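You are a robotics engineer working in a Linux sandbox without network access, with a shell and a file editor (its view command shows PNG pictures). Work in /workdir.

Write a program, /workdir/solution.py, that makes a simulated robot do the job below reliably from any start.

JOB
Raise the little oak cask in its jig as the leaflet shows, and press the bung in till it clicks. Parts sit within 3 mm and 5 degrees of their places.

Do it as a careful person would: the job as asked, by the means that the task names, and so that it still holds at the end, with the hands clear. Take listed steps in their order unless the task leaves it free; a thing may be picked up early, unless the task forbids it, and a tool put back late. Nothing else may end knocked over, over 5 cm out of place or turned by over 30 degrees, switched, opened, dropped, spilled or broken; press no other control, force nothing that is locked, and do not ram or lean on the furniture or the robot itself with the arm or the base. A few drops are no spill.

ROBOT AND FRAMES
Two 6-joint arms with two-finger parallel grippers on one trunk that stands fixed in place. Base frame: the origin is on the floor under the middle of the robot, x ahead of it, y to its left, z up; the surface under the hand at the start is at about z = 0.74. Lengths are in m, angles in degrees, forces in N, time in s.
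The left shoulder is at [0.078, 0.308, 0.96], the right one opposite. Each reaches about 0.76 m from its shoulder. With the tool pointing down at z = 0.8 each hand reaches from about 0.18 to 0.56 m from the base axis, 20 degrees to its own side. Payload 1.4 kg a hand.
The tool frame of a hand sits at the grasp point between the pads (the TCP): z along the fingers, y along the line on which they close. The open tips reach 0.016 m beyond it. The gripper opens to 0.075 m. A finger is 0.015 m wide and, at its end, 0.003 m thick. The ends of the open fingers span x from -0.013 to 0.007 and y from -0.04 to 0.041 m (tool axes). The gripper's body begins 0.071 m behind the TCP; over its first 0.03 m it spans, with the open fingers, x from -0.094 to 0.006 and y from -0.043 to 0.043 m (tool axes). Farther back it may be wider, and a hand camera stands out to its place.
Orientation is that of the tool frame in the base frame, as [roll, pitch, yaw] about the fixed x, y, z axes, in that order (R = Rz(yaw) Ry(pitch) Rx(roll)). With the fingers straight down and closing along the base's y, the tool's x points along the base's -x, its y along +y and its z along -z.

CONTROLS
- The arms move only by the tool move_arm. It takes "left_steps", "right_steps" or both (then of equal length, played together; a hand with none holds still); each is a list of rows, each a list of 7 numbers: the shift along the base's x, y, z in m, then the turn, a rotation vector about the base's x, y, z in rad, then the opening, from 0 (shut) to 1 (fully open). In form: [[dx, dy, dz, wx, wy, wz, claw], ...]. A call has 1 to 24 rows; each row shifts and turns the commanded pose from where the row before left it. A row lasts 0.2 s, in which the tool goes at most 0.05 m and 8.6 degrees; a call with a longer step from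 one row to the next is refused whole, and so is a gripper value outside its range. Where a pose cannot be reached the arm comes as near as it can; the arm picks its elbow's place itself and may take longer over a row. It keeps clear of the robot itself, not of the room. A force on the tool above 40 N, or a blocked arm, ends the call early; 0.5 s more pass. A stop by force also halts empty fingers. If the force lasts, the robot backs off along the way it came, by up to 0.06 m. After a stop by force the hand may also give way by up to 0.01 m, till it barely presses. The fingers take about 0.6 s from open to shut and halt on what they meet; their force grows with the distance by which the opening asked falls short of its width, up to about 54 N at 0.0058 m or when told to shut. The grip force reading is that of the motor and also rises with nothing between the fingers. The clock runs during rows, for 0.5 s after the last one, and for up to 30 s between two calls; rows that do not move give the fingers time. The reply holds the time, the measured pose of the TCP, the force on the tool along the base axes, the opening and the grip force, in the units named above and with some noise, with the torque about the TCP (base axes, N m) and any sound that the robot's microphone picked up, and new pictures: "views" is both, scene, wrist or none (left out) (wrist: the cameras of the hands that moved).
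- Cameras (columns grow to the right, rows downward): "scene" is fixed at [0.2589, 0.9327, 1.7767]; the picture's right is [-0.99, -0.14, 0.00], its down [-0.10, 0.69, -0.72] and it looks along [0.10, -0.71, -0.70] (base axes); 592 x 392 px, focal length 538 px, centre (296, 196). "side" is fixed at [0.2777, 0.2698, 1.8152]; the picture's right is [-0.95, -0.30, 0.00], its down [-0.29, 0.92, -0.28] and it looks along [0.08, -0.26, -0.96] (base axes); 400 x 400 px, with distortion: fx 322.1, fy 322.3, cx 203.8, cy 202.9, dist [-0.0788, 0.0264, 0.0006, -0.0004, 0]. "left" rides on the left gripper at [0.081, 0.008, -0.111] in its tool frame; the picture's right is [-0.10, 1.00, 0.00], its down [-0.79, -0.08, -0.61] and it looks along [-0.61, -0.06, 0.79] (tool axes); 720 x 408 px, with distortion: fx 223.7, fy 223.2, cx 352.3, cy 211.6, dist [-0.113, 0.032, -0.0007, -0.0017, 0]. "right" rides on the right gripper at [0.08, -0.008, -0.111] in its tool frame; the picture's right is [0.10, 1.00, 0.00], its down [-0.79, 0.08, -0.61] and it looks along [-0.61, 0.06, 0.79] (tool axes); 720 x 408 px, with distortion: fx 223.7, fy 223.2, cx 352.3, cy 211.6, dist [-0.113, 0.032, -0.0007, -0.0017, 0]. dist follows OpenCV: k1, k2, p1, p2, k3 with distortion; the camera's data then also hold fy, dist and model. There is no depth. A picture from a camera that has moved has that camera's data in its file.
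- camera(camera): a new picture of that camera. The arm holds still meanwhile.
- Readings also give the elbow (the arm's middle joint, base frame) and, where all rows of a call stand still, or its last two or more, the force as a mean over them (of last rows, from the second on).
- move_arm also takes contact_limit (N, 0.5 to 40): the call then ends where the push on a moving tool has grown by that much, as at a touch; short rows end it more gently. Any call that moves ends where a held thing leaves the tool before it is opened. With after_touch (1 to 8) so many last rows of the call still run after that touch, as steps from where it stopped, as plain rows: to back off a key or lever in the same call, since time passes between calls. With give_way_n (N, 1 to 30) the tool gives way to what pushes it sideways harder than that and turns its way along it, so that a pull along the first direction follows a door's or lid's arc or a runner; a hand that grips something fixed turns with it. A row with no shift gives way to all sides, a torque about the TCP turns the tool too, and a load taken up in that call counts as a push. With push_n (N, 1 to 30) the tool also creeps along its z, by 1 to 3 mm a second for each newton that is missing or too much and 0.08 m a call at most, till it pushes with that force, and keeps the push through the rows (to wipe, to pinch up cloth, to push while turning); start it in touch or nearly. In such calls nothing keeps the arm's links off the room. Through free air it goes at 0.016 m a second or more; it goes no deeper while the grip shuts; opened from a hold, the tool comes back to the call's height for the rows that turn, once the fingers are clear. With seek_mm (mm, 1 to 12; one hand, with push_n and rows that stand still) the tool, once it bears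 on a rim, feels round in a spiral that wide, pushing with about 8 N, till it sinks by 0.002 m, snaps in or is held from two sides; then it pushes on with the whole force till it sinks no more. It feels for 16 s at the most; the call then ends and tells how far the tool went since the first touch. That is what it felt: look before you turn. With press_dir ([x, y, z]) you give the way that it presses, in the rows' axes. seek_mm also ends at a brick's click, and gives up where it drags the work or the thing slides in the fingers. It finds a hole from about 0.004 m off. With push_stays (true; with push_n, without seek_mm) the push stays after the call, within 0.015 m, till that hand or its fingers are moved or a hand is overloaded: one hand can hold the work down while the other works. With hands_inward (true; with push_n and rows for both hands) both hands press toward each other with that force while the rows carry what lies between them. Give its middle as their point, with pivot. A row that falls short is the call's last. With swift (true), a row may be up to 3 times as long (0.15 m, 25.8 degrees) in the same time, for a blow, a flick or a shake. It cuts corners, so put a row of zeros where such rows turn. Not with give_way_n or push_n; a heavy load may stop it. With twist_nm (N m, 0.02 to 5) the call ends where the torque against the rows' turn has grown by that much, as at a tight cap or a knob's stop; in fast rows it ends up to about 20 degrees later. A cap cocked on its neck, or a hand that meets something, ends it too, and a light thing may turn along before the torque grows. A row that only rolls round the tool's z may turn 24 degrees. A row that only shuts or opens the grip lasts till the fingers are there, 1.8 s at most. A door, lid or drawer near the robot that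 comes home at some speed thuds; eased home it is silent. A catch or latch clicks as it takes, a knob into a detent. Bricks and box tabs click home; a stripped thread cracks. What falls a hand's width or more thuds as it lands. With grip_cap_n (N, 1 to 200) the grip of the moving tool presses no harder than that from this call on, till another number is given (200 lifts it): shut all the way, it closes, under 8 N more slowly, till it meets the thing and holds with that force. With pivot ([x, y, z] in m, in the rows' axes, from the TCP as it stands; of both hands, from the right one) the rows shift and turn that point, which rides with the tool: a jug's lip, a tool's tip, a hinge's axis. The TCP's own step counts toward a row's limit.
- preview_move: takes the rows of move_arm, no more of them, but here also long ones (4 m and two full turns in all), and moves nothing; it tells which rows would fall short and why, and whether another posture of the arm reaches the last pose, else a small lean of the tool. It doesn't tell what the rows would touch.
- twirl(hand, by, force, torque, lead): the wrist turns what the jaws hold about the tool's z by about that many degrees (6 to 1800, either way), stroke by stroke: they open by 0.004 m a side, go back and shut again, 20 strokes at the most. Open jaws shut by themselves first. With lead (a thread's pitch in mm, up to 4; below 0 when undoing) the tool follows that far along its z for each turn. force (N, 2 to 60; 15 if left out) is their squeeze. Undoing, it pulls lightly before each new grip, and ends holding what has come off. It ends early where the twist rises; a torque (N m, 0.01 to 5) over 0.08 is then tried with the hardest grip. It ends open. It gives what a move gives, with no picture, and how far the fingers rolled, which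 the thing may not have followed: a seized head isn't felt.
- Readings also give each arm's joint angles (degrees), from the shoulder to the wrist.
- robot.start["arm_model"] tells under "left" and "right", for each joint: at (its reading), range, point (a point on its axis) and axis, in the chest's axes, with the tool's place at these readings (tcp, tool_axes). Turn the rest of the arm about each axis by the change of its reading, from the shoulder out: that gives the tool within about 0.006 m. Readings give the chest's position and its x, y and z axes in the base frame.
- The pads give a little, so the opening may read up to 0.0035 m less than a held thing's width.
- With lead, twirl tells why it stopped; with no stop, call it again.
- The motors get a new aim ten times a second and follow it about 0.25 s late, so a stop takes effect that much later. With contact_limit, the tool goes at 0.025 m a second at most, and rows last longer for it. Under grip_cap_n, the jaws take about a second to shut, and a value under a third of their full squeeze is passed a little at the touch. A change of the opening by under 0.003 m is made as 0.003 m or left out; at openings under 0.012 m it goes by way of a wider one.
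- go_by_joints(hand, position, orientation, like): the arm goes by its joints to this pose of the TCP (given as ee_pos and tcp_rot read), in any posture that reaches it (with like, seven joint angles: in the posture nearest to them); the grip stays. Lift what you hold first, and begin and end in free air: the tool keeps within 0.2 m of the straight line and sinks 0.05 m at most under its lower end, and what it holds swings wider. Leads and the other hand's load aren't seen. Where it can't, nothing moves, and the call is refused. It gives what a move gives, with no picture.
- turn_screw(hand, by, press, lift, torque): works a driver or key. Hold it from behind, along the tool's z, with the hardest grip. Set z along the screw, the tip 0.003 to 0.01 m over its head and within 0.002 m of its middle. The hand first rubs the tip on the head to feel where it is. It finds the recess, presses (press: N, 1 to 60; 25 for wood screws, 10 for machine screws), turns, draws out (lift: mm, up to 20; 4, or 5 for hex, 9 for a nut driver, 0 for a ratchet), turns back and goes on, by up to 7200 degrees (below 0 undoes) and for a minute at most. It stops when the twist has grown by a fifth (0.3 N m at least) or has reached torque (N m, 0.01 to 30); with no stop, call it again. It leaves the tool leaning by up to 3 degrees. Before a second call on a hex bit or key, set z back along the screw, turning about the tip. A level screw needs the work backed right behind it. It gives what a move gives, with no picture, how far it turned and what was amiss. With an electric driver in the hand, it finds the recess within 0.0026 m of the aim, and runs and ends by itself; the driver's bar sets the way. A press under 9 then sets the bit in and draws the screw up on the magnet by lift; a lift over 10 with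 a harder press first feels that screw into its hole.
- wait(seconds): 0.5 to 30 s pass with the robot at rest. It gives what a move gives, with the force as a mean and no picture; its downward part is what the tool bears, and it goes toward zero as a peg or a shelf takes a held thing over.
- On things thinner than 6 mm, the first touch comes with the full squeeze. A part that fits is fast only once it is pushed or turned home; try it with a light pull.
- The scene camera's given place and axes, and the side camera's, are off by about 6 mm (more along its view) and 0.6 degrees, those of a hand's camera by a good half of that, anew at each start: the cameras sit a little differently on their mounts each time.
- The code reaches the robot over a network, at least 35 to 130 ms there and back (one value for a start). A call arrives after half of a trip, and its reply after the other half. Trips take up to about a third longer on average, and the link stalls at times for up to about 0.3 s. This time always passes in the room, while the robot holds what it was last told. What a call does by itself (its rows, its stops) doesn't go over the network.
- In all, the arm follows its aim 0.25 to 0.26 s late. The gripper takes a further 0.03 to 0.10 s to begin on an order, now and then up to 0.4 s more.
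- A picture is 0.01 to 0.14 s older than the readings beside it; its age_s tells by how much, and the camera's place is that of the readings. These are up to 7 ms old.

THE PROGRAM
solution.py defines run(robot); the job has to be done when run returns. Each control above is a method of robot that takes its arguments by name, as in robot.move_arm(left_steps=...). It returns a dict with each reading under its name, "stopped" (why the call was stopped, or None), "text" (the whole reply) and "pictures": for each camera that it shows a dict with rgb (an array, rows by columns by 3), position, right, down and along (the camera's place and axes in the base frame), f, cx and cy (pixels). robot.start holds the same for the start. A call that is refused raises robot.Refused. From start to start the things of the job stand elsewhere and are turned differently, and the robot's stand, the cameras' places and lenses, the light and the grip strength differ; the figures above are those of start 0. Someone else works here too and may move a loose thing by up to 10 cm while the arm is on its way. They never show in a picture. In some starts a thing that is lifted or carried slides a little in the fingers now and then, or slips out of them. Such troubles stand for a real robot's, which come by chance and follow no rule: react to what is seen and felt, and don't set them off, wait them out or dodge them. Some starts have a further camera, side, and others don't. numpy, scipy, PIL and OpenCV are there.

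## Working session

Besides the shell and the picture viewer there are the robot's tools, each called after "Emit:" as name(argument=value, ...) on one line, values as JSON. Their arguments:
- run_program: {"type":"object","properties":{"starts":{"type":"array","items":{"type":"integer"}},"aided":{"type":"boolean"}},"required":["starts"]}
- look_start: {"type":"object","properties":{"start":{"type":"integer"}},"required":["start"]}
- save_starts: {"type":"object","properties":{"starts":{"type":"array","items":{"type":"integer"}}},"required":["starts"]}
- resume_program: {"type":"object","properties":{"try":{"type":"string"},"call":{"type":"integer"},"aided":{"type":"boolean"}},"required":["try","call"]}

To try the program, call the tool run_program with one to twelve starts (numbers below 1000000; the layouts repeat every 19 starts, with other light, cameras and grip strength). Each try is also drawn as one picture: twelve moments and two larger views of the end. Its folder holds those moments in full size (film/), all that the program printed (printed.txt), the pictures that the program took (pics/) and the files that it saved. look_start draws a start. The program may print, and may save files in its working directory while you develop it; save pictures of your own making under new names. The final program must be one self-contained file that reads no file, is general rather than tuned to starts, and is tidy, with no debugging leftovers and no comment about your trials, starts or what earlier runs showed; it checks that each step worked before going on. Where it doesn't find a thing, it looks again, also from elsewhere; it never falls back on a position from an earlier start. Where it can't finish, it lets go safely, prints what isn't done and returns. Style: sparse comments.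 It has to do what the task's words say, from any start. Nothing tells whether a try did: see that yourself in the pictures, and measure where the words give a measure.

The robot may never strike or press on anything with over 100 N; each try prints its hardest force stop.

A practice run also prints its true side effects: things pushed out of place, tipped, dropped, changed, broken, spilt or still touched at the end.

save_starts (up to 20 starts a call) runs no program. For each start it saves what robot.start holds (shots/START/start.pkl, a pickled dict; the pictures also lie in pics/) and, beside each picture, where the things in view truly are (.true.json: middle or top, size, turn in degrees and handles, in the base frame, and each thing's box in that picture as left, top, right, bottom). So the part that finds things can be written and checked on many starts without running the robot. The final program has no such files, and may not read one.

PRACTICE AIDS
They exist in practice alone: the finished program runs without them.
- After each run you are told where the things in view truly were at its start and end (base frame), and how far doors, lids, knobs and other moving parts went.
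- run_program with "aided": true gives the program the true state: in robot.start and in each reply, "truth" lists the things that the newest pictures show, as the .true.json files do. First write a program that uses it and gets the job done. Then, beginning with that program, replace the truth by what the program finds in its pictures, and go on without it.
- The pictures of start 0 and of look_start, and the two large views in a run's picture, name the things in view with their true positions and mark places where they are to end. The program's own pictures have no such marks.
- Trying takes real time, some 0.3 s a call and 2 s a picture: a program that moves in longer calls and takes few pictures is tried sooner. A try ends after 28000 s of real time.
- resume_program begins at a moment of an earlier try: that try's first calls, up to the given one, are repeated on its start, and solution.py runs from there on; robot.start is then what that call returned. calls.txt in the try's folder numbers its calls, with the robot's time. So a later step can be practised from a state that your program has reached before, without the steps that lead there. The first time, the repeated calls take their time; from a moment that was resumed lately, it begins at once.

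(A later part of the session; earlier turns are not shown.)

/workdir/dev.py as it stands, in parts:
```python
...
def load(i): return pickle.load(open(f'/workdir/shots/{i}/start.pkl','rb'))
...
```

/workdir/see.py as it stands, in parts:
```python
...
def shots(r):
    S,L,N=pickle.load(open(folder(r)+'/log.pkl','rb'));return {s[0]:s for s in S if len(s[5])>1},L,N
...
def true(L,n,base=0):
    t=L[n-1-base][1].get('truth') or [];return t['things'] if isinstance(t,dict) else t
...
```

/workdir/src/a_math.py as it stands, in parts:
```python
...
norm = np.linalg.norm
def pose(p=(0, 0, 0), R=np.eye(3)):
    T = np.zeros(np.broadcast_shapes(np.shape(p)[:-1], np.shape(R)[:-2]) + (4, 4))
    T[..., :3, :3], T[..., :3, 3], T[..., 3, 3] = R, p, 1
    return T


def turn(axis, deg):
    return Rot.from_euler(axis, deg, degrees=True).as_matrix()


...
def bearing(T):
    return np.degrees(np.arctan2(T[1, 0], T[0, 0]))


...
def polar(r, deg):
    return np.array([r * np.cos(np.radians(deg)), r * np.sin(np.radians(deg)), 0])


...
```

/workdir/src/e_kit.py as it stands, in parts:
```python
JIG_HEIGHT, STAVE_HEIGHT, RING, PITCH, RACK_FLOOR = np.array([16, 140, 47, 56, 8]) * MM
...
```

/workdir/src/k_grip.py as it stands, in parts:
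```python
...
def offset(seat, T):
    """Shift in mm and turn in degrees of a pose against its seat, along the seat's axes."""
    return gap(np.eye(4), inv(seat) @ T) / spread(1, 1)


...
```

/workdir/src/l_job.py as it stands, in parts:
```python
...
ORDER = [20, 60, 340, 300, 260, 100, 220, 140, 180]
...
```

View /workdir/v/a.png

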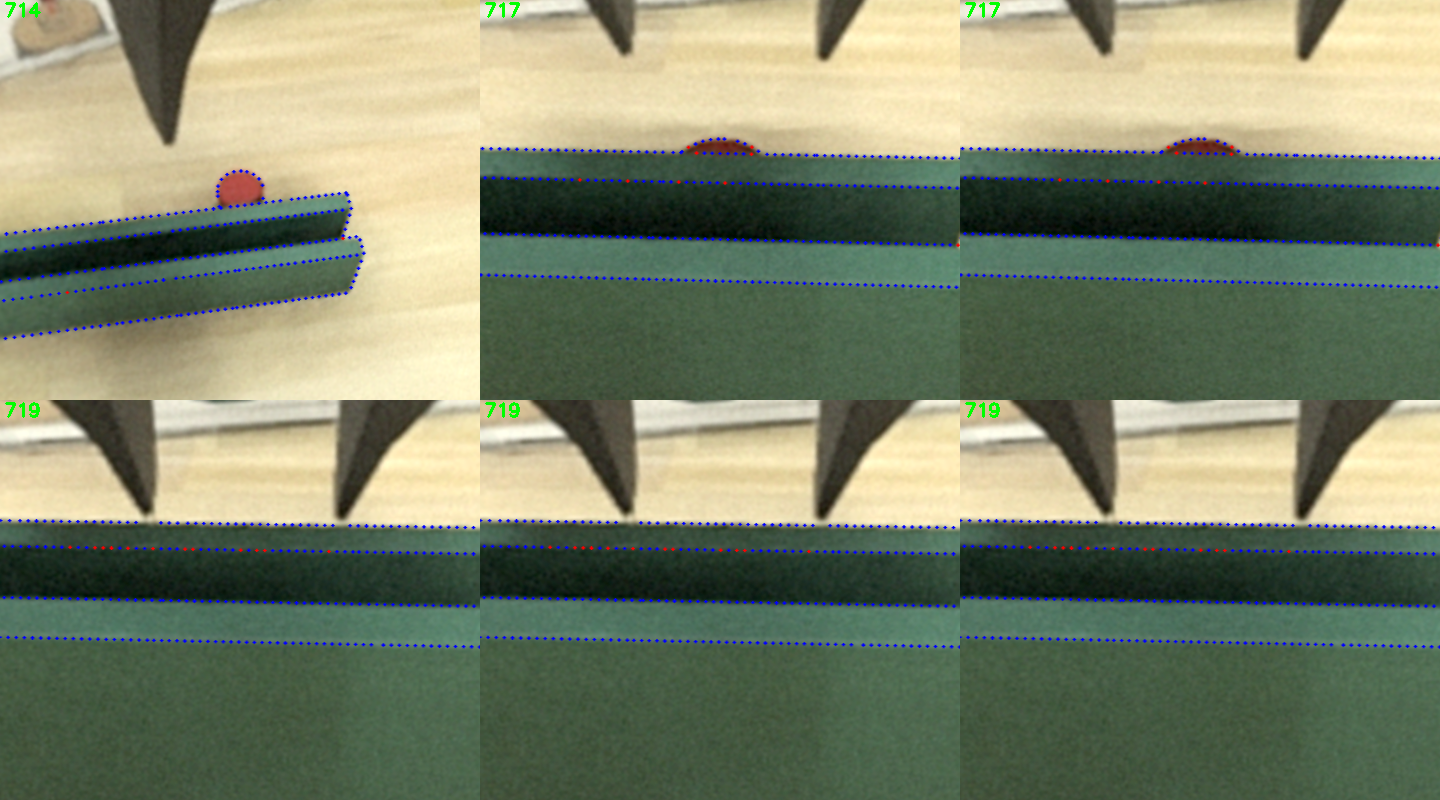

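```bash
cd /workdir && export OMP_NUM_THREADS=1 && cat t29.py; python3 t29.py 029; python3 t29.py 028
```

```text
from see import *
np.set_printoptions(precision=1,suppress=True,linewidth=220)
for f in sorted(glob.glob('runs/'+sys.argv[1]+'*')):
    r=f[5:]
    try: S,L,N=shots(r)
    except Exception as e: continue
    st={x[2]:x[0] for x in N if x[1]=='STEP'};out=[]
    for k in range(3,14):
        if k in st:
            n=max(j for j in S if j<=st[k]);s=S[n];x=[x for x in true(L,n) if 'bottom' in x['name']]
            t=next(t for t in s[5] if t[0]=='bottom');j=next(t for t in s[5] if t[0]=='jig')
            out.append('%4s/%4.1f'%('%d'%((x[0]['yaw']+180)%180-90) if x else '-',(bearing(t[1])+90)%180-90))
    print(r.ljust(12),'jig %.1f'%bearing(j[1]),*out)
029_start19  jig 0.6    1/ 0.8    1/ 1.6    2/ 2.4    2/ 2.1    2/ 2.4    2/ 2.7    1/-1.6    2/ 2.0    1/ 2.2    1/ 0.8    1/-0.5
029_start20  jig 0.2   -1/-1.3   -1/-1.4   -1/-1.1   -1/-1.0    0/-0.3    0/-0.1    0/-1.2    0/-0.3    0/ 0.3    0/-0.5    0/-1.1
029_start21  jig 0.1   -3/-2.3   -3/-2.2   -3/-2.6   -2/-1.7   -2/-1.7   -2/-1.9   -2/-2.8   -2/-1.8   -1/-0.5   -1/-1.1   -1/-1.3
029_start23  jig 0.1   -3/-2.6   -3/-2.5   -3/-3.2   -3/-3.4   -3/-2.9   -3/-3.3   -3/-3.3   -2/-1.9   -5/-4.0   -5/-4.4   -6/-2.2
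029_start24  jig -0.2   -3/-2.2   -3/-2.3   -2/-2.0   -2/-1.9   -2/-1.9   -2/-2.1   -2/-1.9   -2/-1.7   -1/-0.8   -1/-1.6   -1/-1.7
029_start25  jig -0.4   -2/-2.0   -2/-2.2   -1/-2.0   -2/-2.2   -4/-3.6   -3/-3.2   -3/-4.0   -3/-2.9   -3/-2.6   -3/-2.7   -3/-2.1
029_start26  jig -0.3   -1/-0.9   -1/-0.9   -2/-2.5   -2/-1.2    0/-2.9    1/-1.0    1/-4.3    1/ 0.9    2/ 2.4    3/ 1.1    3/-1.1
029_start28  jig -0.2   -2/-1.8   -2/-1.6    0/-0.8    0/-0.1    1/ 0.4    1/ 0.5    3/-0.5    2/ 2.5    3/ 2.2    3/ 0.6    3/-1.1
029_start34  jig -0.2   -2/-1.8   -2/-1.9   -2/-1.8   -2/-1.7   -2/-2.4   -2/-2.4   -2/-3.4   -2/-2.2   -2/-1.5   -2/-2.6   -2/-1.9
029_start35  jig -0.0   -2/-1.6   -2/-1.3   -1/-0.9   -1/-0.8   -1/-0.9   -1/-1.1    0/-1.5    0/-0.4    0/ 0.2    0/-0.9    1/-1.4
029_start36  jig 0.2   -1/-1.4   -1/-0.8   -1/-1.2   -1/-0.8   -1/-1.2   -1/-1.4   -1/-1.9    0/ 2.0    0/ 0.1    0/-0.2    0/-1.0
029_start37  jig 0.5   -3/-2.2   -3/-2.1   -6/-5.1   -6/-5.1   -7/-5.8   -6/-5.3   -8/-6.8   -8/-6.9   -8/-6.5   -8/-5.4   -8/-2.1
028_start10  jig -0.6    0/-0.3    0/-0.3    0/-0.3    0/ 0.1    0/ 0.1    2/ 0.8    2/ 1.7    2/ 1.5    2/ 1.6    3/ 0.5    3/ 1.9
028_start11  jig -0.1   -9/-9.0    0/-0.2    0/-0.2    0/-0.3    0/-0.3    0/-0.0    1/ 0.9    1/ 0.3    1/ 0.6    1/-0.5    1/ 1.1
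028_start12  jig 0.1   23/22.2    0/-0.2    0/-0.2    0/-0.1    0/-0.1   -1/-1.1   -1/-1.0   -1/-0.6   -1/-0.9   -1/-1.6   -1/-0.7
028_start13  jig 0.3  -25/-25.2    0/ 0.4    0/ 0.4    0/ 0.7    0/ 0.7    4/ 3.0    2/ 2.4    3/ 3.3    3/ 2.8    1/-0.1    2/ 2.5
028_start14  jig -0.1    1/ 0.5    1/-0.1    1/-0.1    1/ 0.5    1/ 0.5    1/ 0.8    1/ 1.0    2/ 1.4    2/ 1.4    2/ 0.8    2/ 1.7
028_start17  jig -0.1
028_start18  jig 0.3   12/12.4    0/ 0.2    0/ 0.2    0/ 0.4    0/ 0.4    1/ 1.2    1/ 1.3    1/ 1.6    1/ 1.3    1/ 0.1    1/ 1.7
028_start3   jig -0.1    1/ 1.2    0/-0.7    0/-0.7    0/-0.2    0/-0.2    1/-0.0    0/ 0.3    0/ 0.4    1/ 0.4    1/-0.0    1/ 0.7
028_start7   jig -0.2   -4/-4.4   -1/-0.5   -1/-0.5   -1/-0.6   -1/-0.6   -1/-1.1   -1/-0.7    0/-0.5    0/-0.6   -1/-1.3    1/ 1.3
028_start8   jig -0.4    5/ 4.3    1/ 0.6    1/ 0.6    1/ 1.0    1/ 1.0    2/ 1.4    2/ 2.9    1/ 2.6    2/ 1.5    2/ 0.7    4/ 2.9
```

```bash
cd /workdir; ls runs/029_start37; python3 - <<'E'
import json
d=json.load(open('start0/pics/000_scene.true.json')) if __import__('os').path.exists('start0/pics/000_scene.true.json') else None
print(d)
E
ls shots | head -30; ls shots/0 shots/0/pics 2>/dev/null
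```

```text
calls.txt
film
film.png
log.pkl
notes.txt
pics
printed.txt
solution.py
state0.pkl
state1.pkl
state10.pkl
state11.pkl
state12.pkl
state13.pkl
state14.pkl
state15.pkl
state16.pkl
state2.pkl
state3.pkl
state4.pkl
state5.pkl
state6.pkl
state7.pkl
state8.pkl
state9.pkl
taps.pkl
None
0
1
10
11
12
13
14
15
16
17
18
2
3
4
5
6
7
8
9
shots/0:
pics
start.pkl

shots/0/pics:
000_left.json
000_left.png
000_left.true.json
000_right.json
000_right.png
000_right.true.json
000_scene.json
000_scene.png
000_scene.true.json
000_side.json
000_side.png
000_side.true.json
```

```bash
cd /workdir && python3 - <<'E'
import json
d=json.load(open('shots/3/pics/000_scene.true.json'))
print(d.keys() if isinstance(d,dict) else '')
for x in (d['things'] if isinstance(d,dict) else d): print(x)
for k in d:
    if k!='things': print(k,d[k])
E
```

```text
dict_keys(['time_s', 'things'])
{'name': 'small hoop', 'centre': [0.41, 0.145, 0.748], 'size': [0.108, 0.108, 0.016], 'yaw': -92.0, 'tilt': 0, 'foot_top_z': [0.74, 0.756], 'box': [338, 151, 373, 176]}
{'name': 'large hoop', 'centre': [0.382, -0.25, 0.747], 'size': [0.118, 0.118, 0.014], 'yaw': -89.0, 'tilt': 0, 'foot_top_z': [0.74, 0.754], 'box': [245, 217, 291, 255]}
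{'name': 'large hoop', 'centre': [0.421, 0.335, 0.747], 'size': [0.118, 0.118, 0.014], 'yaw': -93.0, 'tilt': 0, 'foot_top_z': [0.74, 0.754], 'box': [368, 126, 398, 148]}
{'name': 'small hoop', 'centre': [0.382, -0.393, 0.748], 'size': [0.108, 0.108, 0.016], 'yaw': -103.0, 'tilt': 0, 'foot_top_z': [0.74, 0.756], 'box': [206, 251, 252, 294]}
{'name': 'cask bottom', 'centre': [0.402, 0.03, 0.757], 'size': [0.084, 0.084, 0.034], 'yaw': -89.0, 'tilt': 0, 'foot_top_z': [0.74, 0.774], 'box': [319, 169, 347, 191]}
{'name': 'oak stave', 'centre': [0.508, 0.092, 0.818], 'size': [0.041, 0.019, 0.14], 'yaw': -90.0, 'tilt': 0, 'foot_top_z': [0.748, 0.888], 'box': [372, 145, 387, 188]}
{'name': 'oak stave', 'centre': [0.508, 0.148, 0.818], 'size': [0.041, 0.019, 0.14], 'yaw': -90.0, 'tilt': 0, 'foot_top_z': [0.748, 0.888], 'box': [382, 135, 396, 173]}
{'name': 'oak stave', 'centre': [0.508, 0.204, 0.818], 'size': [0.041, 0.019, 0.14], 'yaw': -90.0, 'tilt': 0, 'foot_top_z': [0.748, 0.888], 'box': [390, 127, 405, 164]}
{'name': 'oak stave', 'centre': [0.508, 0.26, 0.818], 'size': [0.041, 0.019, 0.14], 'yaw': -90.0, 'tilt': 0, 'foot_top_z': [0.748, 0.888], 'box': [399, 119, 413, 154]}
{'name': 'oak stave', 'centre': [0.508, 0.316, 0.818], 'size': [0.041, 0.019, 0.14], 'yaw': -90.0, 'tilt': 0, 'foot_top_z': [0.748, 0.888], 'box': [407, 111, 421, 145]}
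{'name': 'oak stave', 'centre': [0.508, -0.192, 0.818], 'size': [0.041, 0.019, 0.14], 'yaw': -90.0, 'tilt': 0, 'foot_top_z': [0.748, 0.888], 'box': [316, 203, 330, 244]}
{'name': 'oak stave', 'centre': [0.508, -0.248, 0.818], 'size': [0.041, 0.019, 0.14], 'yaw': -90.0, 'tilt': 0, 'foot_top_z': [0.748, 0.888], 'box': [301, 217, 317, 259]}
{'name': 'oak stave', 'centre': [0.508, -0.304, 0.818], 'size': [0.041, 0.019, 0.14], 'yaw': -90.0, 'tilt': 0, 'foot_top_z': [0.748, 0.888], 'box': [286, 232, 302, 274]}
{'name': 'oak stave', 'centre': [0.508, -0.36, 0.818], 'size': [0.041, 0.019, 0.14], 'yaw': -90.0, 'tilt': 0, 'foot_top_z': [0.748, 0.888], 'box': [270, 249, 286, 292]}
{'name': 'cask head', 'centre': [0.401, -0.101, 0.754], 'size': [0.105, 0.105, 0.029], 'yaw': -94.0, 'tilt': 0, 'foot_top_z': [0.74, 0.769], 'box': [289, 191, 326, 220]}
{'name': 'bung', 'centre': [0.591, -0.471, 0.754], 'size': [0.028, 0.028, 0.028], 'yaw': -57.0, 'tilt': 0, 'foot_top_z': [0.74, 0.768], 'box': [269, 339, 283, 356]}
time_s 0.0
```

View /workdir/start0/pics/000_scene.png

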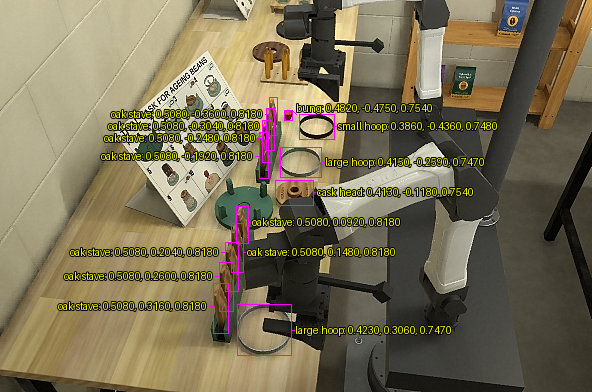

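```bash
cd /workdir && export OMP_NUM_THREADS=1 && cat > t32.py <<'E'
from see import *
for f in sorted(glob.glob('runs/'+sys.argv[1]+'*')):
    r=f[5:]
    try: S,L,N=shots(r)
    except Exception as e: continue
    pl=[x[0] for x in N if x[1]=='plan' and x[4]=='bung']
    if not pl: continue
    out=[]
    for n in sorted(S):
        if pl[0]-3<=n<pl[0]+28:
            t=[t for t in S[n][5] if t[0]=='bung']
            if t: out.append('%d:%.2f/%d%s'%(n-pl[0],t[0][2],t[0][3],'h' if t[0][4] else ''))
    print(r.ljust(12),*out)
E
python3 t32.py 029; python3 t32.py 028;  python3 - <<'E'
import json
for s in range(19):
    d=json.load(open(f'/workdir/shots/{s}/pics/000_scene.true.json'))
    print(s,[(x['centre'][:2]) for x in d['things'] if x['name']=='bung'])
E
```

```text
029_start19  0:0.00/0 3:1.00/46 5:1.00/53 7:0.98/53 13:1.00/52 18:1.00/44h 22:0.98/46h 23:1.00/45h
029_start20  0:0.00/0 3:1.00/48 5:1.00/49 7:1.00/54 9:1.00/52 14:0.95/44h 18:1.00/48h 19:1.00/47h 23:1.00/48h 24:1.00/47h
029_start21  0:0.00/0 3:1.00/42 5:1.00/49 7:0.96/52 9:1.00/52 11:1.00/53 16:1.00/48h 20:0.98/48h 21:1.00/48h 23:0.98/48h 24:0.97/47h
029_start23  0:0.00/0 3:1.00/47 5:1.00/51 7:0.96/54 13:0.98/53 18:1.00/45h 22:1.00/45h 23:1.00/47h
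029_start24  0:0.00/0 3:1.00/45 5:0.98/51 7:0.98/51 9:1.00/53 14:1.00/46h 18:1.00/46h 19:1.00/49h 25:0.97/47h 26:0.99/51h
029_start25  0:0.00/0 3:0.98/47 5:1.00/49 7:1.00/51 9:1.00/49 14:0.98/48h 18:0.98/47h 19:1.00/45h 21:0.99/43h 22:1.00/46h 25:0.95/43h
029_start26  0:0.00/0 3:1.00/47 5:0.98/55 7:0.93/57 12:1.00/48h 16:1.00/51h 17:1.00/50h 21:1.00/49h 22:1.00/53h
029_start28  0:0.00/0 3:1.00/48 5:1.00/50 7:1.00/50 9:1.00/56 11:1.00/51 16:1.00/42h 20:0.98/48h 21:1.00/47h 23:1.00/45h 24:1.00/49h
029_start34  0:0.00/0 3:1.00/45 5:0.96/50 7:1.00/52 12:0.98/49h 16:1.00/47h 17:1.00/47h 21:0.98/48h 22:0.98/48h 24:0.84/49h
029_start35  0:0.00/0 3:1.00/47 5:1.00/49 7:1.00/52 9:1.00/50 13:0.98/52 18:1.00/48h 22:1.00/48h 23:1.00/45h 25:1.00/47h 26:1.00/48h
029_start36  -1:1.00/13 2:0.92/11 4:0.00/0 7:1.00/13 9:0.93/11 11:0.00/0 14:1.00/14 16:0.91/12 18:0.00/0 21:1.00/14 23:0.92/12 25:0.00/0
029_start37  0:0.00/0 2:1.00/47 4:1.00/52 6:1.00/53 8:1.00/54 13:0.98/45h 17:1.00/45h 18:1.00/44h 21:0.98/45h 22:0.98/48h 25:0.83/46h
028_start10  0:0.00/0 2:1.00/20 4:1.00/9 6:1.00/8 11:0.95/22h 15:0.98/46h 16:1.00/41h 20:1.00/41h 21:0.98/43h
028_start11  0:0.00/0 2:1.00/21 4:1.00/14 6:0.00/0 11:1.00/23h 14:0.98/44h 15:1.00/44h 21:1.00/45h 22:1.00/44h 27:0.94/43h
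028_start12  0:0.00/0 3:1.00/45 5:1.00/48 7:1.00/50 9:1.00/50 14:1.00/46h 18:0.98/48h 19:1.00/46h 26:1.00/46h 27:0.98/46h
028_start13  0:0.00/0 3:0.98/44 5:1.00/49 7:1.00/48 14:0.94/51 16:1.00/51 19:0.96/50 24:1.00/40h
028_start14  0:0.00/0 3:1.00/46 5:1.00/49 7:1.00/54 12:1.00/46h 16:0.98/48h 17:1.00/43h 25:1.00/43h 26:1.00/46h
028_start18  0:0.00/0 3:1.00/46 5:1.00/49 7:1.00/48 9:1.00/49 11:1.00/50 16:1.00/44h 20:0.97/43h 21:0.94/43h
028_start3   0:0.00/0 3:1.00/47 5:1.00/54 7:1.00/56 9:1.00/57 11:1.00/54 16:1.00/46h 20:1.00/48h 22:0.99/50h 26:0.98/53h 27:1.00/52h
028_start8   0:0.00/0 3:1.00/44 5:1.00/49 7:1.00/51 9:1.00/50 14:1.00/38h 18:1.00/46h 19:1.00/44h 24:0.97/43h 25:0.95/46h 27:0.88/47h
0 [[0.482, -0.475]]
1 [[0.509, -0.461]]
2 [[0.487, -0.412]]
3 [[0.591, -0.471]]
4 [[0.631, -0.431]]
5 [[0.481, -0.413]]
6 [[0.507, -0.443]]
7 [[0.523, -0.454]]
8 [[0.521, -0.479]]
9 [[0.49, -0.464]]
10 [[0.521, -0.416]]
11 [[0.563, -0.369]]
12 [[0.595, -0.442]]
13 [[0.541, -0.464]]
14 [[0.516, -0.446]]
15 [[0.534, -0.457]]
16 [[0.502, -0.473]]
17 [[0.554, -0.337]]
18 [[0.551, -0.473]]
```

```bash
cd /workdir && export OMP_NUM_THREADS=1 && cat > t33.py <<'E'
from see import *
np.set_printoptions(precision=1,suppress=True,linewidth=220)
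# t33 run step: foot of held stave against the bottom, picture by picture
for r,k in zip(sys.argv[1::2],sys.argv[2::2]):
    k=int(k);S,L,N=shots(r);st={x[2]:x[0] for x in N if x[1]=='STEP'};az=ORDER[k-4];print(r,k,az)
    for n in sorted(S):
        if st[k]<n<=st[k+1]:
            s=S[n];h=[t for t in s[5] if t[4]];j=next(t for t in s[5] if t[0]=='jig');b=next(t for t in s[5] if t[0]=='bottom')
            hp=min((t for t in s[5] if t[0]=='small hoop'),key=lambda t:norm((t[1]-j[1])[:3,3]))
            seat=j[1]@pose(polar(RING,az),turn('z',az));x=[x for x in true(L,n) if 'bottom' in x['name']]
            t=h[0] if h else min((t for t in s[5] if t[0]=='stave'),key=lambda t:norm((t[1]-seat)[:3,3]))
            o=offset(seat,t[1])
            if norm(o[:3])<40: print(' ',n,'held' if h else '    ',o,'bottom',offset(seat,b[1])[:2]+(47,0),'hoop',offset(seat,hp[1])[:2]+(47,0),'yaw',x and (x[0]['yaw']+180)%180-90,'%.1f'%((bearing(b[1])+90)%180-90))
E
python3 t33.py 029_start37 5 029_start37 9 029_start23 11 029_start25 7 029_start28 9 029_start28 5 028_start13 8
```

```text
029_start37 5 60
  191      [-11.7 -29.7  -0.   -0.7   0.3 -40.4] bottom [-0.5  0.8] hoop [-0.4  1. ] yaw -6.0 -5.2
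  193      [-11.7 -29.7  -0.   -0.7   0.3 -40.4] bottom [-0.5  0.8] hoop [-0.4  1. ] yaw -6.0 -5.2
  195      [-11.7 -29.7  -0.   -0.7   0.3 -40.4] bottom [-0.5  0.8] hoop [-0.4  1. ] yaw -6.0 -5.2
  198      [-11.7 -29.7  -0.   -0.7   0.3 -40.4] bottom [-0.5  0.8] hoop [-0.4  1. ] yaw -6.0 -5.2
  209 held [-1.1  4.9 22.9 -1.  -0.3  3.3] bottom [-0.6  0.7] hoop [-0.4  1. ] yaw -6.0 -4.9
  217 held [-1.7  0.4 22.2 -1.9 -0.3  0.9] bottom [-0.6  0.5] hoop [-0.4  1.1] yaw -6.0 -4.9
  225 held [ 2.4  0.9 17.  -1.3 -0.2  0.4] bottom [-0.6  0.3] hoop [-0.3  1.2] yaw -6.0 -4.9
  233 held [ 0.4  4.9 19.7 -1.2  0.1 -0.4] bottom [-0.6  0.4] hoop [-0.1  1.3] yaw -6.0 -4.8
  234 held [ 0.3  5.1 19.7 -1.2  0.2 -0.4] bottom [-0.6  0.4] hoop [-0.   1.4] yaw -6.0 -5.0
  240 held [-0.7  0.8 11.7 -1.7  0.5  0. ] bottom [-0.7  0.3] hoop [0.  1.4] yaw -6.0 -5.1
  241 held [-0.7  0.8 11.7 -1.7  0.5  0.1] bottom [-0.7  0.2] hoop [0.  1.4] yaw -6.0 -5.1
  244 held [ 0.2 -0.6  4.7 -1.6  0.2 -0.6] bottom [-0.7  0.3] hoop [0.1 1.5] yaw -6.0 -5.1
  248      [ 0.5 -0.8  0.   0.3 -0.1 -0.9] bottom [-0.7  0.3] hoop [-0.2  1.5] yaw -6.0 -5.1
029_start37 9 100
  405      [-10.6 -32.1  -0.1  -0.1  -0.2 -40.8] bottom [0.4 0.5] hoop [0.1 0.2] yaw -8.0 -6.8
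  407      [-10.6 -32.1  -0.1  -0.1  -0.2 -40.8] bottom [0.4 0.5] hoop [0.1 0.2] yaw -8.0 -6.8
  409      [-10.6 -32.1  -0.1  -0.1  -0.2 -40.8] bottom [0.4 0.5] hoop [0.1 0.2] yaw -8.0 -6.8
  411      [-10.6 -32.1  -0.1  -0.1  -0.2 -40.8] bottom [0.4 0.5] hoop [0.1 0.1] yaw -8.0 -6.8
  416      [-10.6 -32.1  -0.1  -0.1  -0.2 -40.8] bottom [0.4 0.5] hoop [0.1 0.1] yaw -8.0 -6.8
  420      [-10.6 -32.1  -0.1  -0.1  -0.2 -40.8] bottom [0.4 0.5] hoop [0.1 0.1] yaw -8.0 -6.8
  431 held [-2.   1.2 23.3 -0.1  0.   2.7] bottom [0.6 0.5] hoop [0.2 0.1] yaw -8.0 -7.2
  439 held [ 0.7  0.4 20.3  0.2 -0.4  0.3] bottom [0.  0.4] hoop [0.1 0.1] yaw -8.0 -7.0
  441 held [ 0.2 -0.4 20.5  0.1 -0.4 -0.3] bottom [-0.1  0.3] hoop [0.1 0.1] yaw -8.0 -6.9
  442 held [ 0.2 -0.2 20.4  0.2 -0.4 -0.2] bottom [-0.1  0.3] hoop [0.1 0.1] yaw -8.0 -6.9
  446 held [ 0.6 -0.8 14.7  0.5 -0.3 -0.2] bottom [-0.2  0.4] hoop [0.1 0.1] yaw -8.0 -6.9
  447 held [ 0.8 -0.9 14.8  0.4 -0.3 -0.3] bottom [-0.2  0.6] hoop [0.1 0. ] yaw -8.0 -7.0
  451 held [ 0.2 -0.7  5.9  0.8  0.3 -0.7] bottom [-0.1  0.6] hoop [ 0.2 -0. ] yaw -8.0 -6.9
  455      [-0.1 -0.8 -0.  -0.   1.3 -2.3] bottom [-0.1  0.6] hoop [ 0.2 -0. ] yaw -8.0 -6.9
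029_start23 11 140
  445      [-11.1 -30.7   0.1  -0.1   0.1 -36.8] bottom [-1.9 -0.9] hoop [0.4 0.1] yaw -5.0 -4.0
  447      [-11.1 -30.7   0.1  -0.1   0.  -36.8] bottom [-2.  -0.9] hoop [0.4 0. ] yaw -5.0 -4.0
  449      [-11.1 -30.7   0.   -0.1   0.  -36.8] bottom [-2.  -0.9] hoop [0.4 0. ] yaw -5.0 -4.0
  459 held [-2.9  2.8 24.7 -0.2  0.1  2.2] bottom [-1.5 -0.9] hoop [0.2 0. ] yaw -5.0 -3.7
  466 held [-1.2 -0.  21.9 -0.2 -0.1  0.1] bottom [-0.9 -1.3] hoop [-0.  0.] yaw -5.0 -3.9
  468 held [-0.2 -0.3 22.  -0.3 -0.4 -0.2] bottom [-0.6 -1.5] hoop [-0.  0.] yaw -5.0 -3.9
  469 held [-0.3 -0.4 22.1 -0.2 -0.3 -0.2] bottom [-0.7 -1.4] hoop [-0.  0.] yaw -5.0 -4.1
  473 held [-0.4 -1.1 13.7  0.1 -0.5 -0.2] bottom [-0.7 -1.3] hoop [-0.2 -0. ] yaw -5.0 -4.1
  474 held [-0.3 -1.2 13.9  0.1 -0.5 -0.1] bottom [-0.7 -1.1] hoop [-0.3 -0. ] yaw -5.0 -4.1
  477 held [-0.7 -0.9  6.1  0.5 -0.4 -0. ] bottom [-0.7 -1. ] hoop [-0.2 -0.1] yaw -5.0 -4.3
  481      [-0.5 -0.7 -0.  -0.5 -0.1  2.1] bottom [-0.9 -1. ] hoop [-0.2 -0.1] yaw -5.0 -4.4
029_start25 7 300
  273      [-10.9  30.    0.   -0.3   1.2  39.9] bottom [-1.2 -1.1] hoop [-0.3 -0.1] yaw -4.0 -3.6
  275      [-10.9  30.    0.   -0.3   1.2  39.9] bottom [-1.2 -1.1] hoop [-0.3 -0.1] yaw -4.0 -3.6
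  277      [-10.9  30.    0.   -0.3   1.2  39.9] bottom [-1.2 -1.1] hoop [-0.3 -0.1] yaw -4.0 -3.6
  288 held [-1.4 -5.4 23.2  0.2 -0.  -3.9] bottom [-0.9 -1. ] hoop [-0.6  0. ] yaw -4.0 -3.9
  291 held [-0.  -1.9 19.5  0.6 -0.2 -3.5] bottom [-0.8 -0.9] hoop [-0.6 -0. ] yaw -4.0 -4.0
  297 held [ 1.3 -2.9 20.9  0.5 -0.7 -2.9] bottom [-0.7 -0.8] hoop [-0.6  0.1] yaw -4.0 -3.9
  299 held [-0.8 -2.8 20.9  0.6 -0.  -3.9] bottom [-0.5 -0.7] hoop [-0.6 -0. ] yaw -4.0 -4.1
  300 held [-0.9 -2.9 21.   0.6 -0.  -3.8] bottom [-0.4 -0.7] hoop [-0.5 -0. ] yaw -4.0 -4.2
  305 held [-0.3 -2.9 13.2  0.1 -0.1 -3.6] bottom [-0.9 -1.1] hoop [-0.5  0. ] yaw -3.0 -3.6
  306 held [-0.4 -2.8 13.3  0.1 -0.1 -3.5] bottom [-0.9 -1.2] hoop [-0.5  0. ] yaw -3.0 -3.2
  314 held [-1.1 -7.   3.7 -1.3  0.1 -3.3] bottom [-0.9 -1. ] hoop [-0.5  0. ] yaw -2.0 -2.7
  319 held [-2.1 -4.9 23.1  0.1  0.7 -3.7] bottom [-0.9 -1. ] hoop [-0.5 -0.1] yaw -2.0 -2.6
  324 held [ 0.6 -2.8 19.2  0.2  0.1 -3.1] bottom [-0.9 -0.9] hoop [-0.5 -0.2] yaw -2.0 -2.5
  330 held [-0.3 -1.1 23.1  0.6  0.2 -2.4] bottom [-0.9 -0.8] hoop [-0.7 -0.4] yaw -2.0 -2.5
  332 held [-0.8 -2.2 20.2  0.4  0.4 -2.5] bottom [-0.7 -0.6] hoop [-0.6 -0.3] yaw -2.0 -2.4
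  333 held [-0.8 -2.  20.2  0.5  0.4 -2.5] bottom [-0.7 -0.6] hoop [-0.6 -0.3] yaw -2.0 -2.3
  337 held [-0.1 -1.7 14.7  0.2  0.1 -2.4] bottom [-0.6 -0.4] hoop [-0.4 -0.4] yaw -3.0 -2.9
  338 held [-0.  -1.9 14.7  0.2  0.1 -2.5] bottom [-0.7 -0.3] hoop [-0.4 -0.3] yaw -3.0 -3.1
  342 held [ 0.2 -1.6  4.3 -0.3 -0.3 -0.2] bottom [-0.7 -0.3] hoop [-0.2 -0.1] yaw -3.0 -3.2
  346      [ 0.2  0.3  0.  -0.6  1.1 -1.5] bottom [-0.7 -0.3] hoop [-0.2 -0.2] yaw -3.0 -3.2
029_start28 9 100
  457      [ -9.8 -31.9  -0.2   0.4   0.4 -38.8] bottom [ 2.7 -2. ] hoop [-0.4 -0.4] yaw 3.0 -0.5
  459      [ -9.8 -31.9  -0.2   0.4   0.4 -38.8] bottom [ 2.7 -2. ] hoop [-0.5 -0.6] yaw 3.0 -0.5
  461      [ -9.8 -31.9  -0.2   0.4   0.4 -38.8] bottom [ 2.6 -2. ] hoop [-0.5 -0.7] yaw 3.0 -0.5
  466      [ -9.8 -31.9  -0.2   0.4   0.4 -38.8] bottom [ 2.6 -2. ] hoop [-0.5 -0.7] yaw 3.0 -0.5
  477 held [-2.7  2.  23.8 -0.2  0.1  2.7] bottom [ 2.  -0.6] hoop [-0.3 -0.5] yaw 3.0 -0.3
  485 held [ 0.7  1.2 19.9 -0.3 -0.8  0.5] bottom [1.4 0.4] hoop [-0.1 -0.5] yaw 2.0 1.5
  488 held [ 1.2 -0.3 20.5 -0.5 -0.9  0.6] bottom [1.  0.7] hoop [ 0.  -0.5] yaw 2.0 2.3
  491 held [ 0.5 -0.3 20.5 -0.6 -0.6  1.1] bottom [0.8 0.7] hoop [ 0.1 -0.4] yaw 2.0 2.7
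  492 held [ 0.5 -0.5 20.6 -0.6 -0.5  1.2] bottom [0.7 0.7] hoop [ 0.1 -0.4] yaw 2.0 2.7
  495 held [ 0.6  0.8 11.9  0.1 -0.5  0.5] bottom [0.5 0.6] hoop [ 0.1 -0.5] yaw 2.0 2.6
  496 held [ 0.6  1.1 11.9  0.2 -0.5  0.5] bottom [0.4 0.5] hoop [ 0.  -0.6] yaw 2.0 2.5
  504 held [ 0.9  0.2  6.   0.3 -0.7 -1.5] bottom [0.4 0.4] hoop [ 1.6 -0.2] yaw 2.0 2.4
  508      [ 0.6 -0.7  0.  -0.   0.  -0.3] bottom [0.5 0.3] hoop [1.3 0.2] yaw 2.0 2.5
029_start28 5 60
  189      [-10.5 -29.7  -0.   -1.4   1.2 -33.5] bottom [-0.5  0.3] hoop [0.3 0.1] yaw 0.0 -0.8
  191      [-10.5 -29.7  -0.   -1.4   1.2 -33.5] bottom [-0.5  0.3] hoop [0.3 0.1] yaw 0.0 -0.8
  193      [-10.5 -29.7  -0.   -1.4   1.2 -33.5] bottom [-0.5  0.3] hoop [0.3 0.1] yaw 0.0 -0.8
  199      [-10.5 -29.7  -0.   -1.4   1.2 -33.5] bottom [-0.5  0.3] hoop [0.3 0.1] yaw 0.0 -0.8
  210 held [-1.4  5.1 22.3  0.1  0.1  3.2] bottom [-0.6  0.3] hoop [0.4 0.3] yaw 0.0 -0.8
  218 held [ 0.5  1.6 19.4 -0.6 -0.9  1.6] bottom [-0.6  0.2] hoop [ 1.2 -0.2] yaw 0.0 -0.8
  220 held [ 1.  -0.4 22.8 -1.  -1.1  1.4] bottom [-0.5  0.6] hoop [ 1.1 -0.1] yaw 0.0 -0.7
  224 held [ 2.   0.5 21.  -0.6 -1.1  1.5] bottom [-0.8  0.4] hoop [ 0.9 -0. ] yaw 0.0 -0.6
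  225 held [ 1.9  0.8 21.1 -0.5 -1.1  1.5] bottom [-0.7  0.3] hoop [0.7 0.1] yaw 0.0 -0.7
  230 held [-0.4 -0.2 13.  -0.7 -0.5  1. ] bottom [-0.7  0.3] hoop [0.7 0.3] yaw 0.0 -0.4
  231 held [-0.5 -0.4 13.  -0.7 -0.5  0.9] bottom [-0.6  0.3] hoop [0.6 0.4] yaw 0.0 -0.3
  238 held [-0.3  0.1  4.8 -0.6 -0.3  0.5] bottom [-0.5  0.4] hoop [0.6 0.5] yaw 0.0 0.2
  242      [ 0.5 -0.5 -0.  -0.3  1.2 -2.3] bottom [-0.5  0.4] hoop [0.6 0.8] yaw 0.0 -0.1
028_start13 8 260
```

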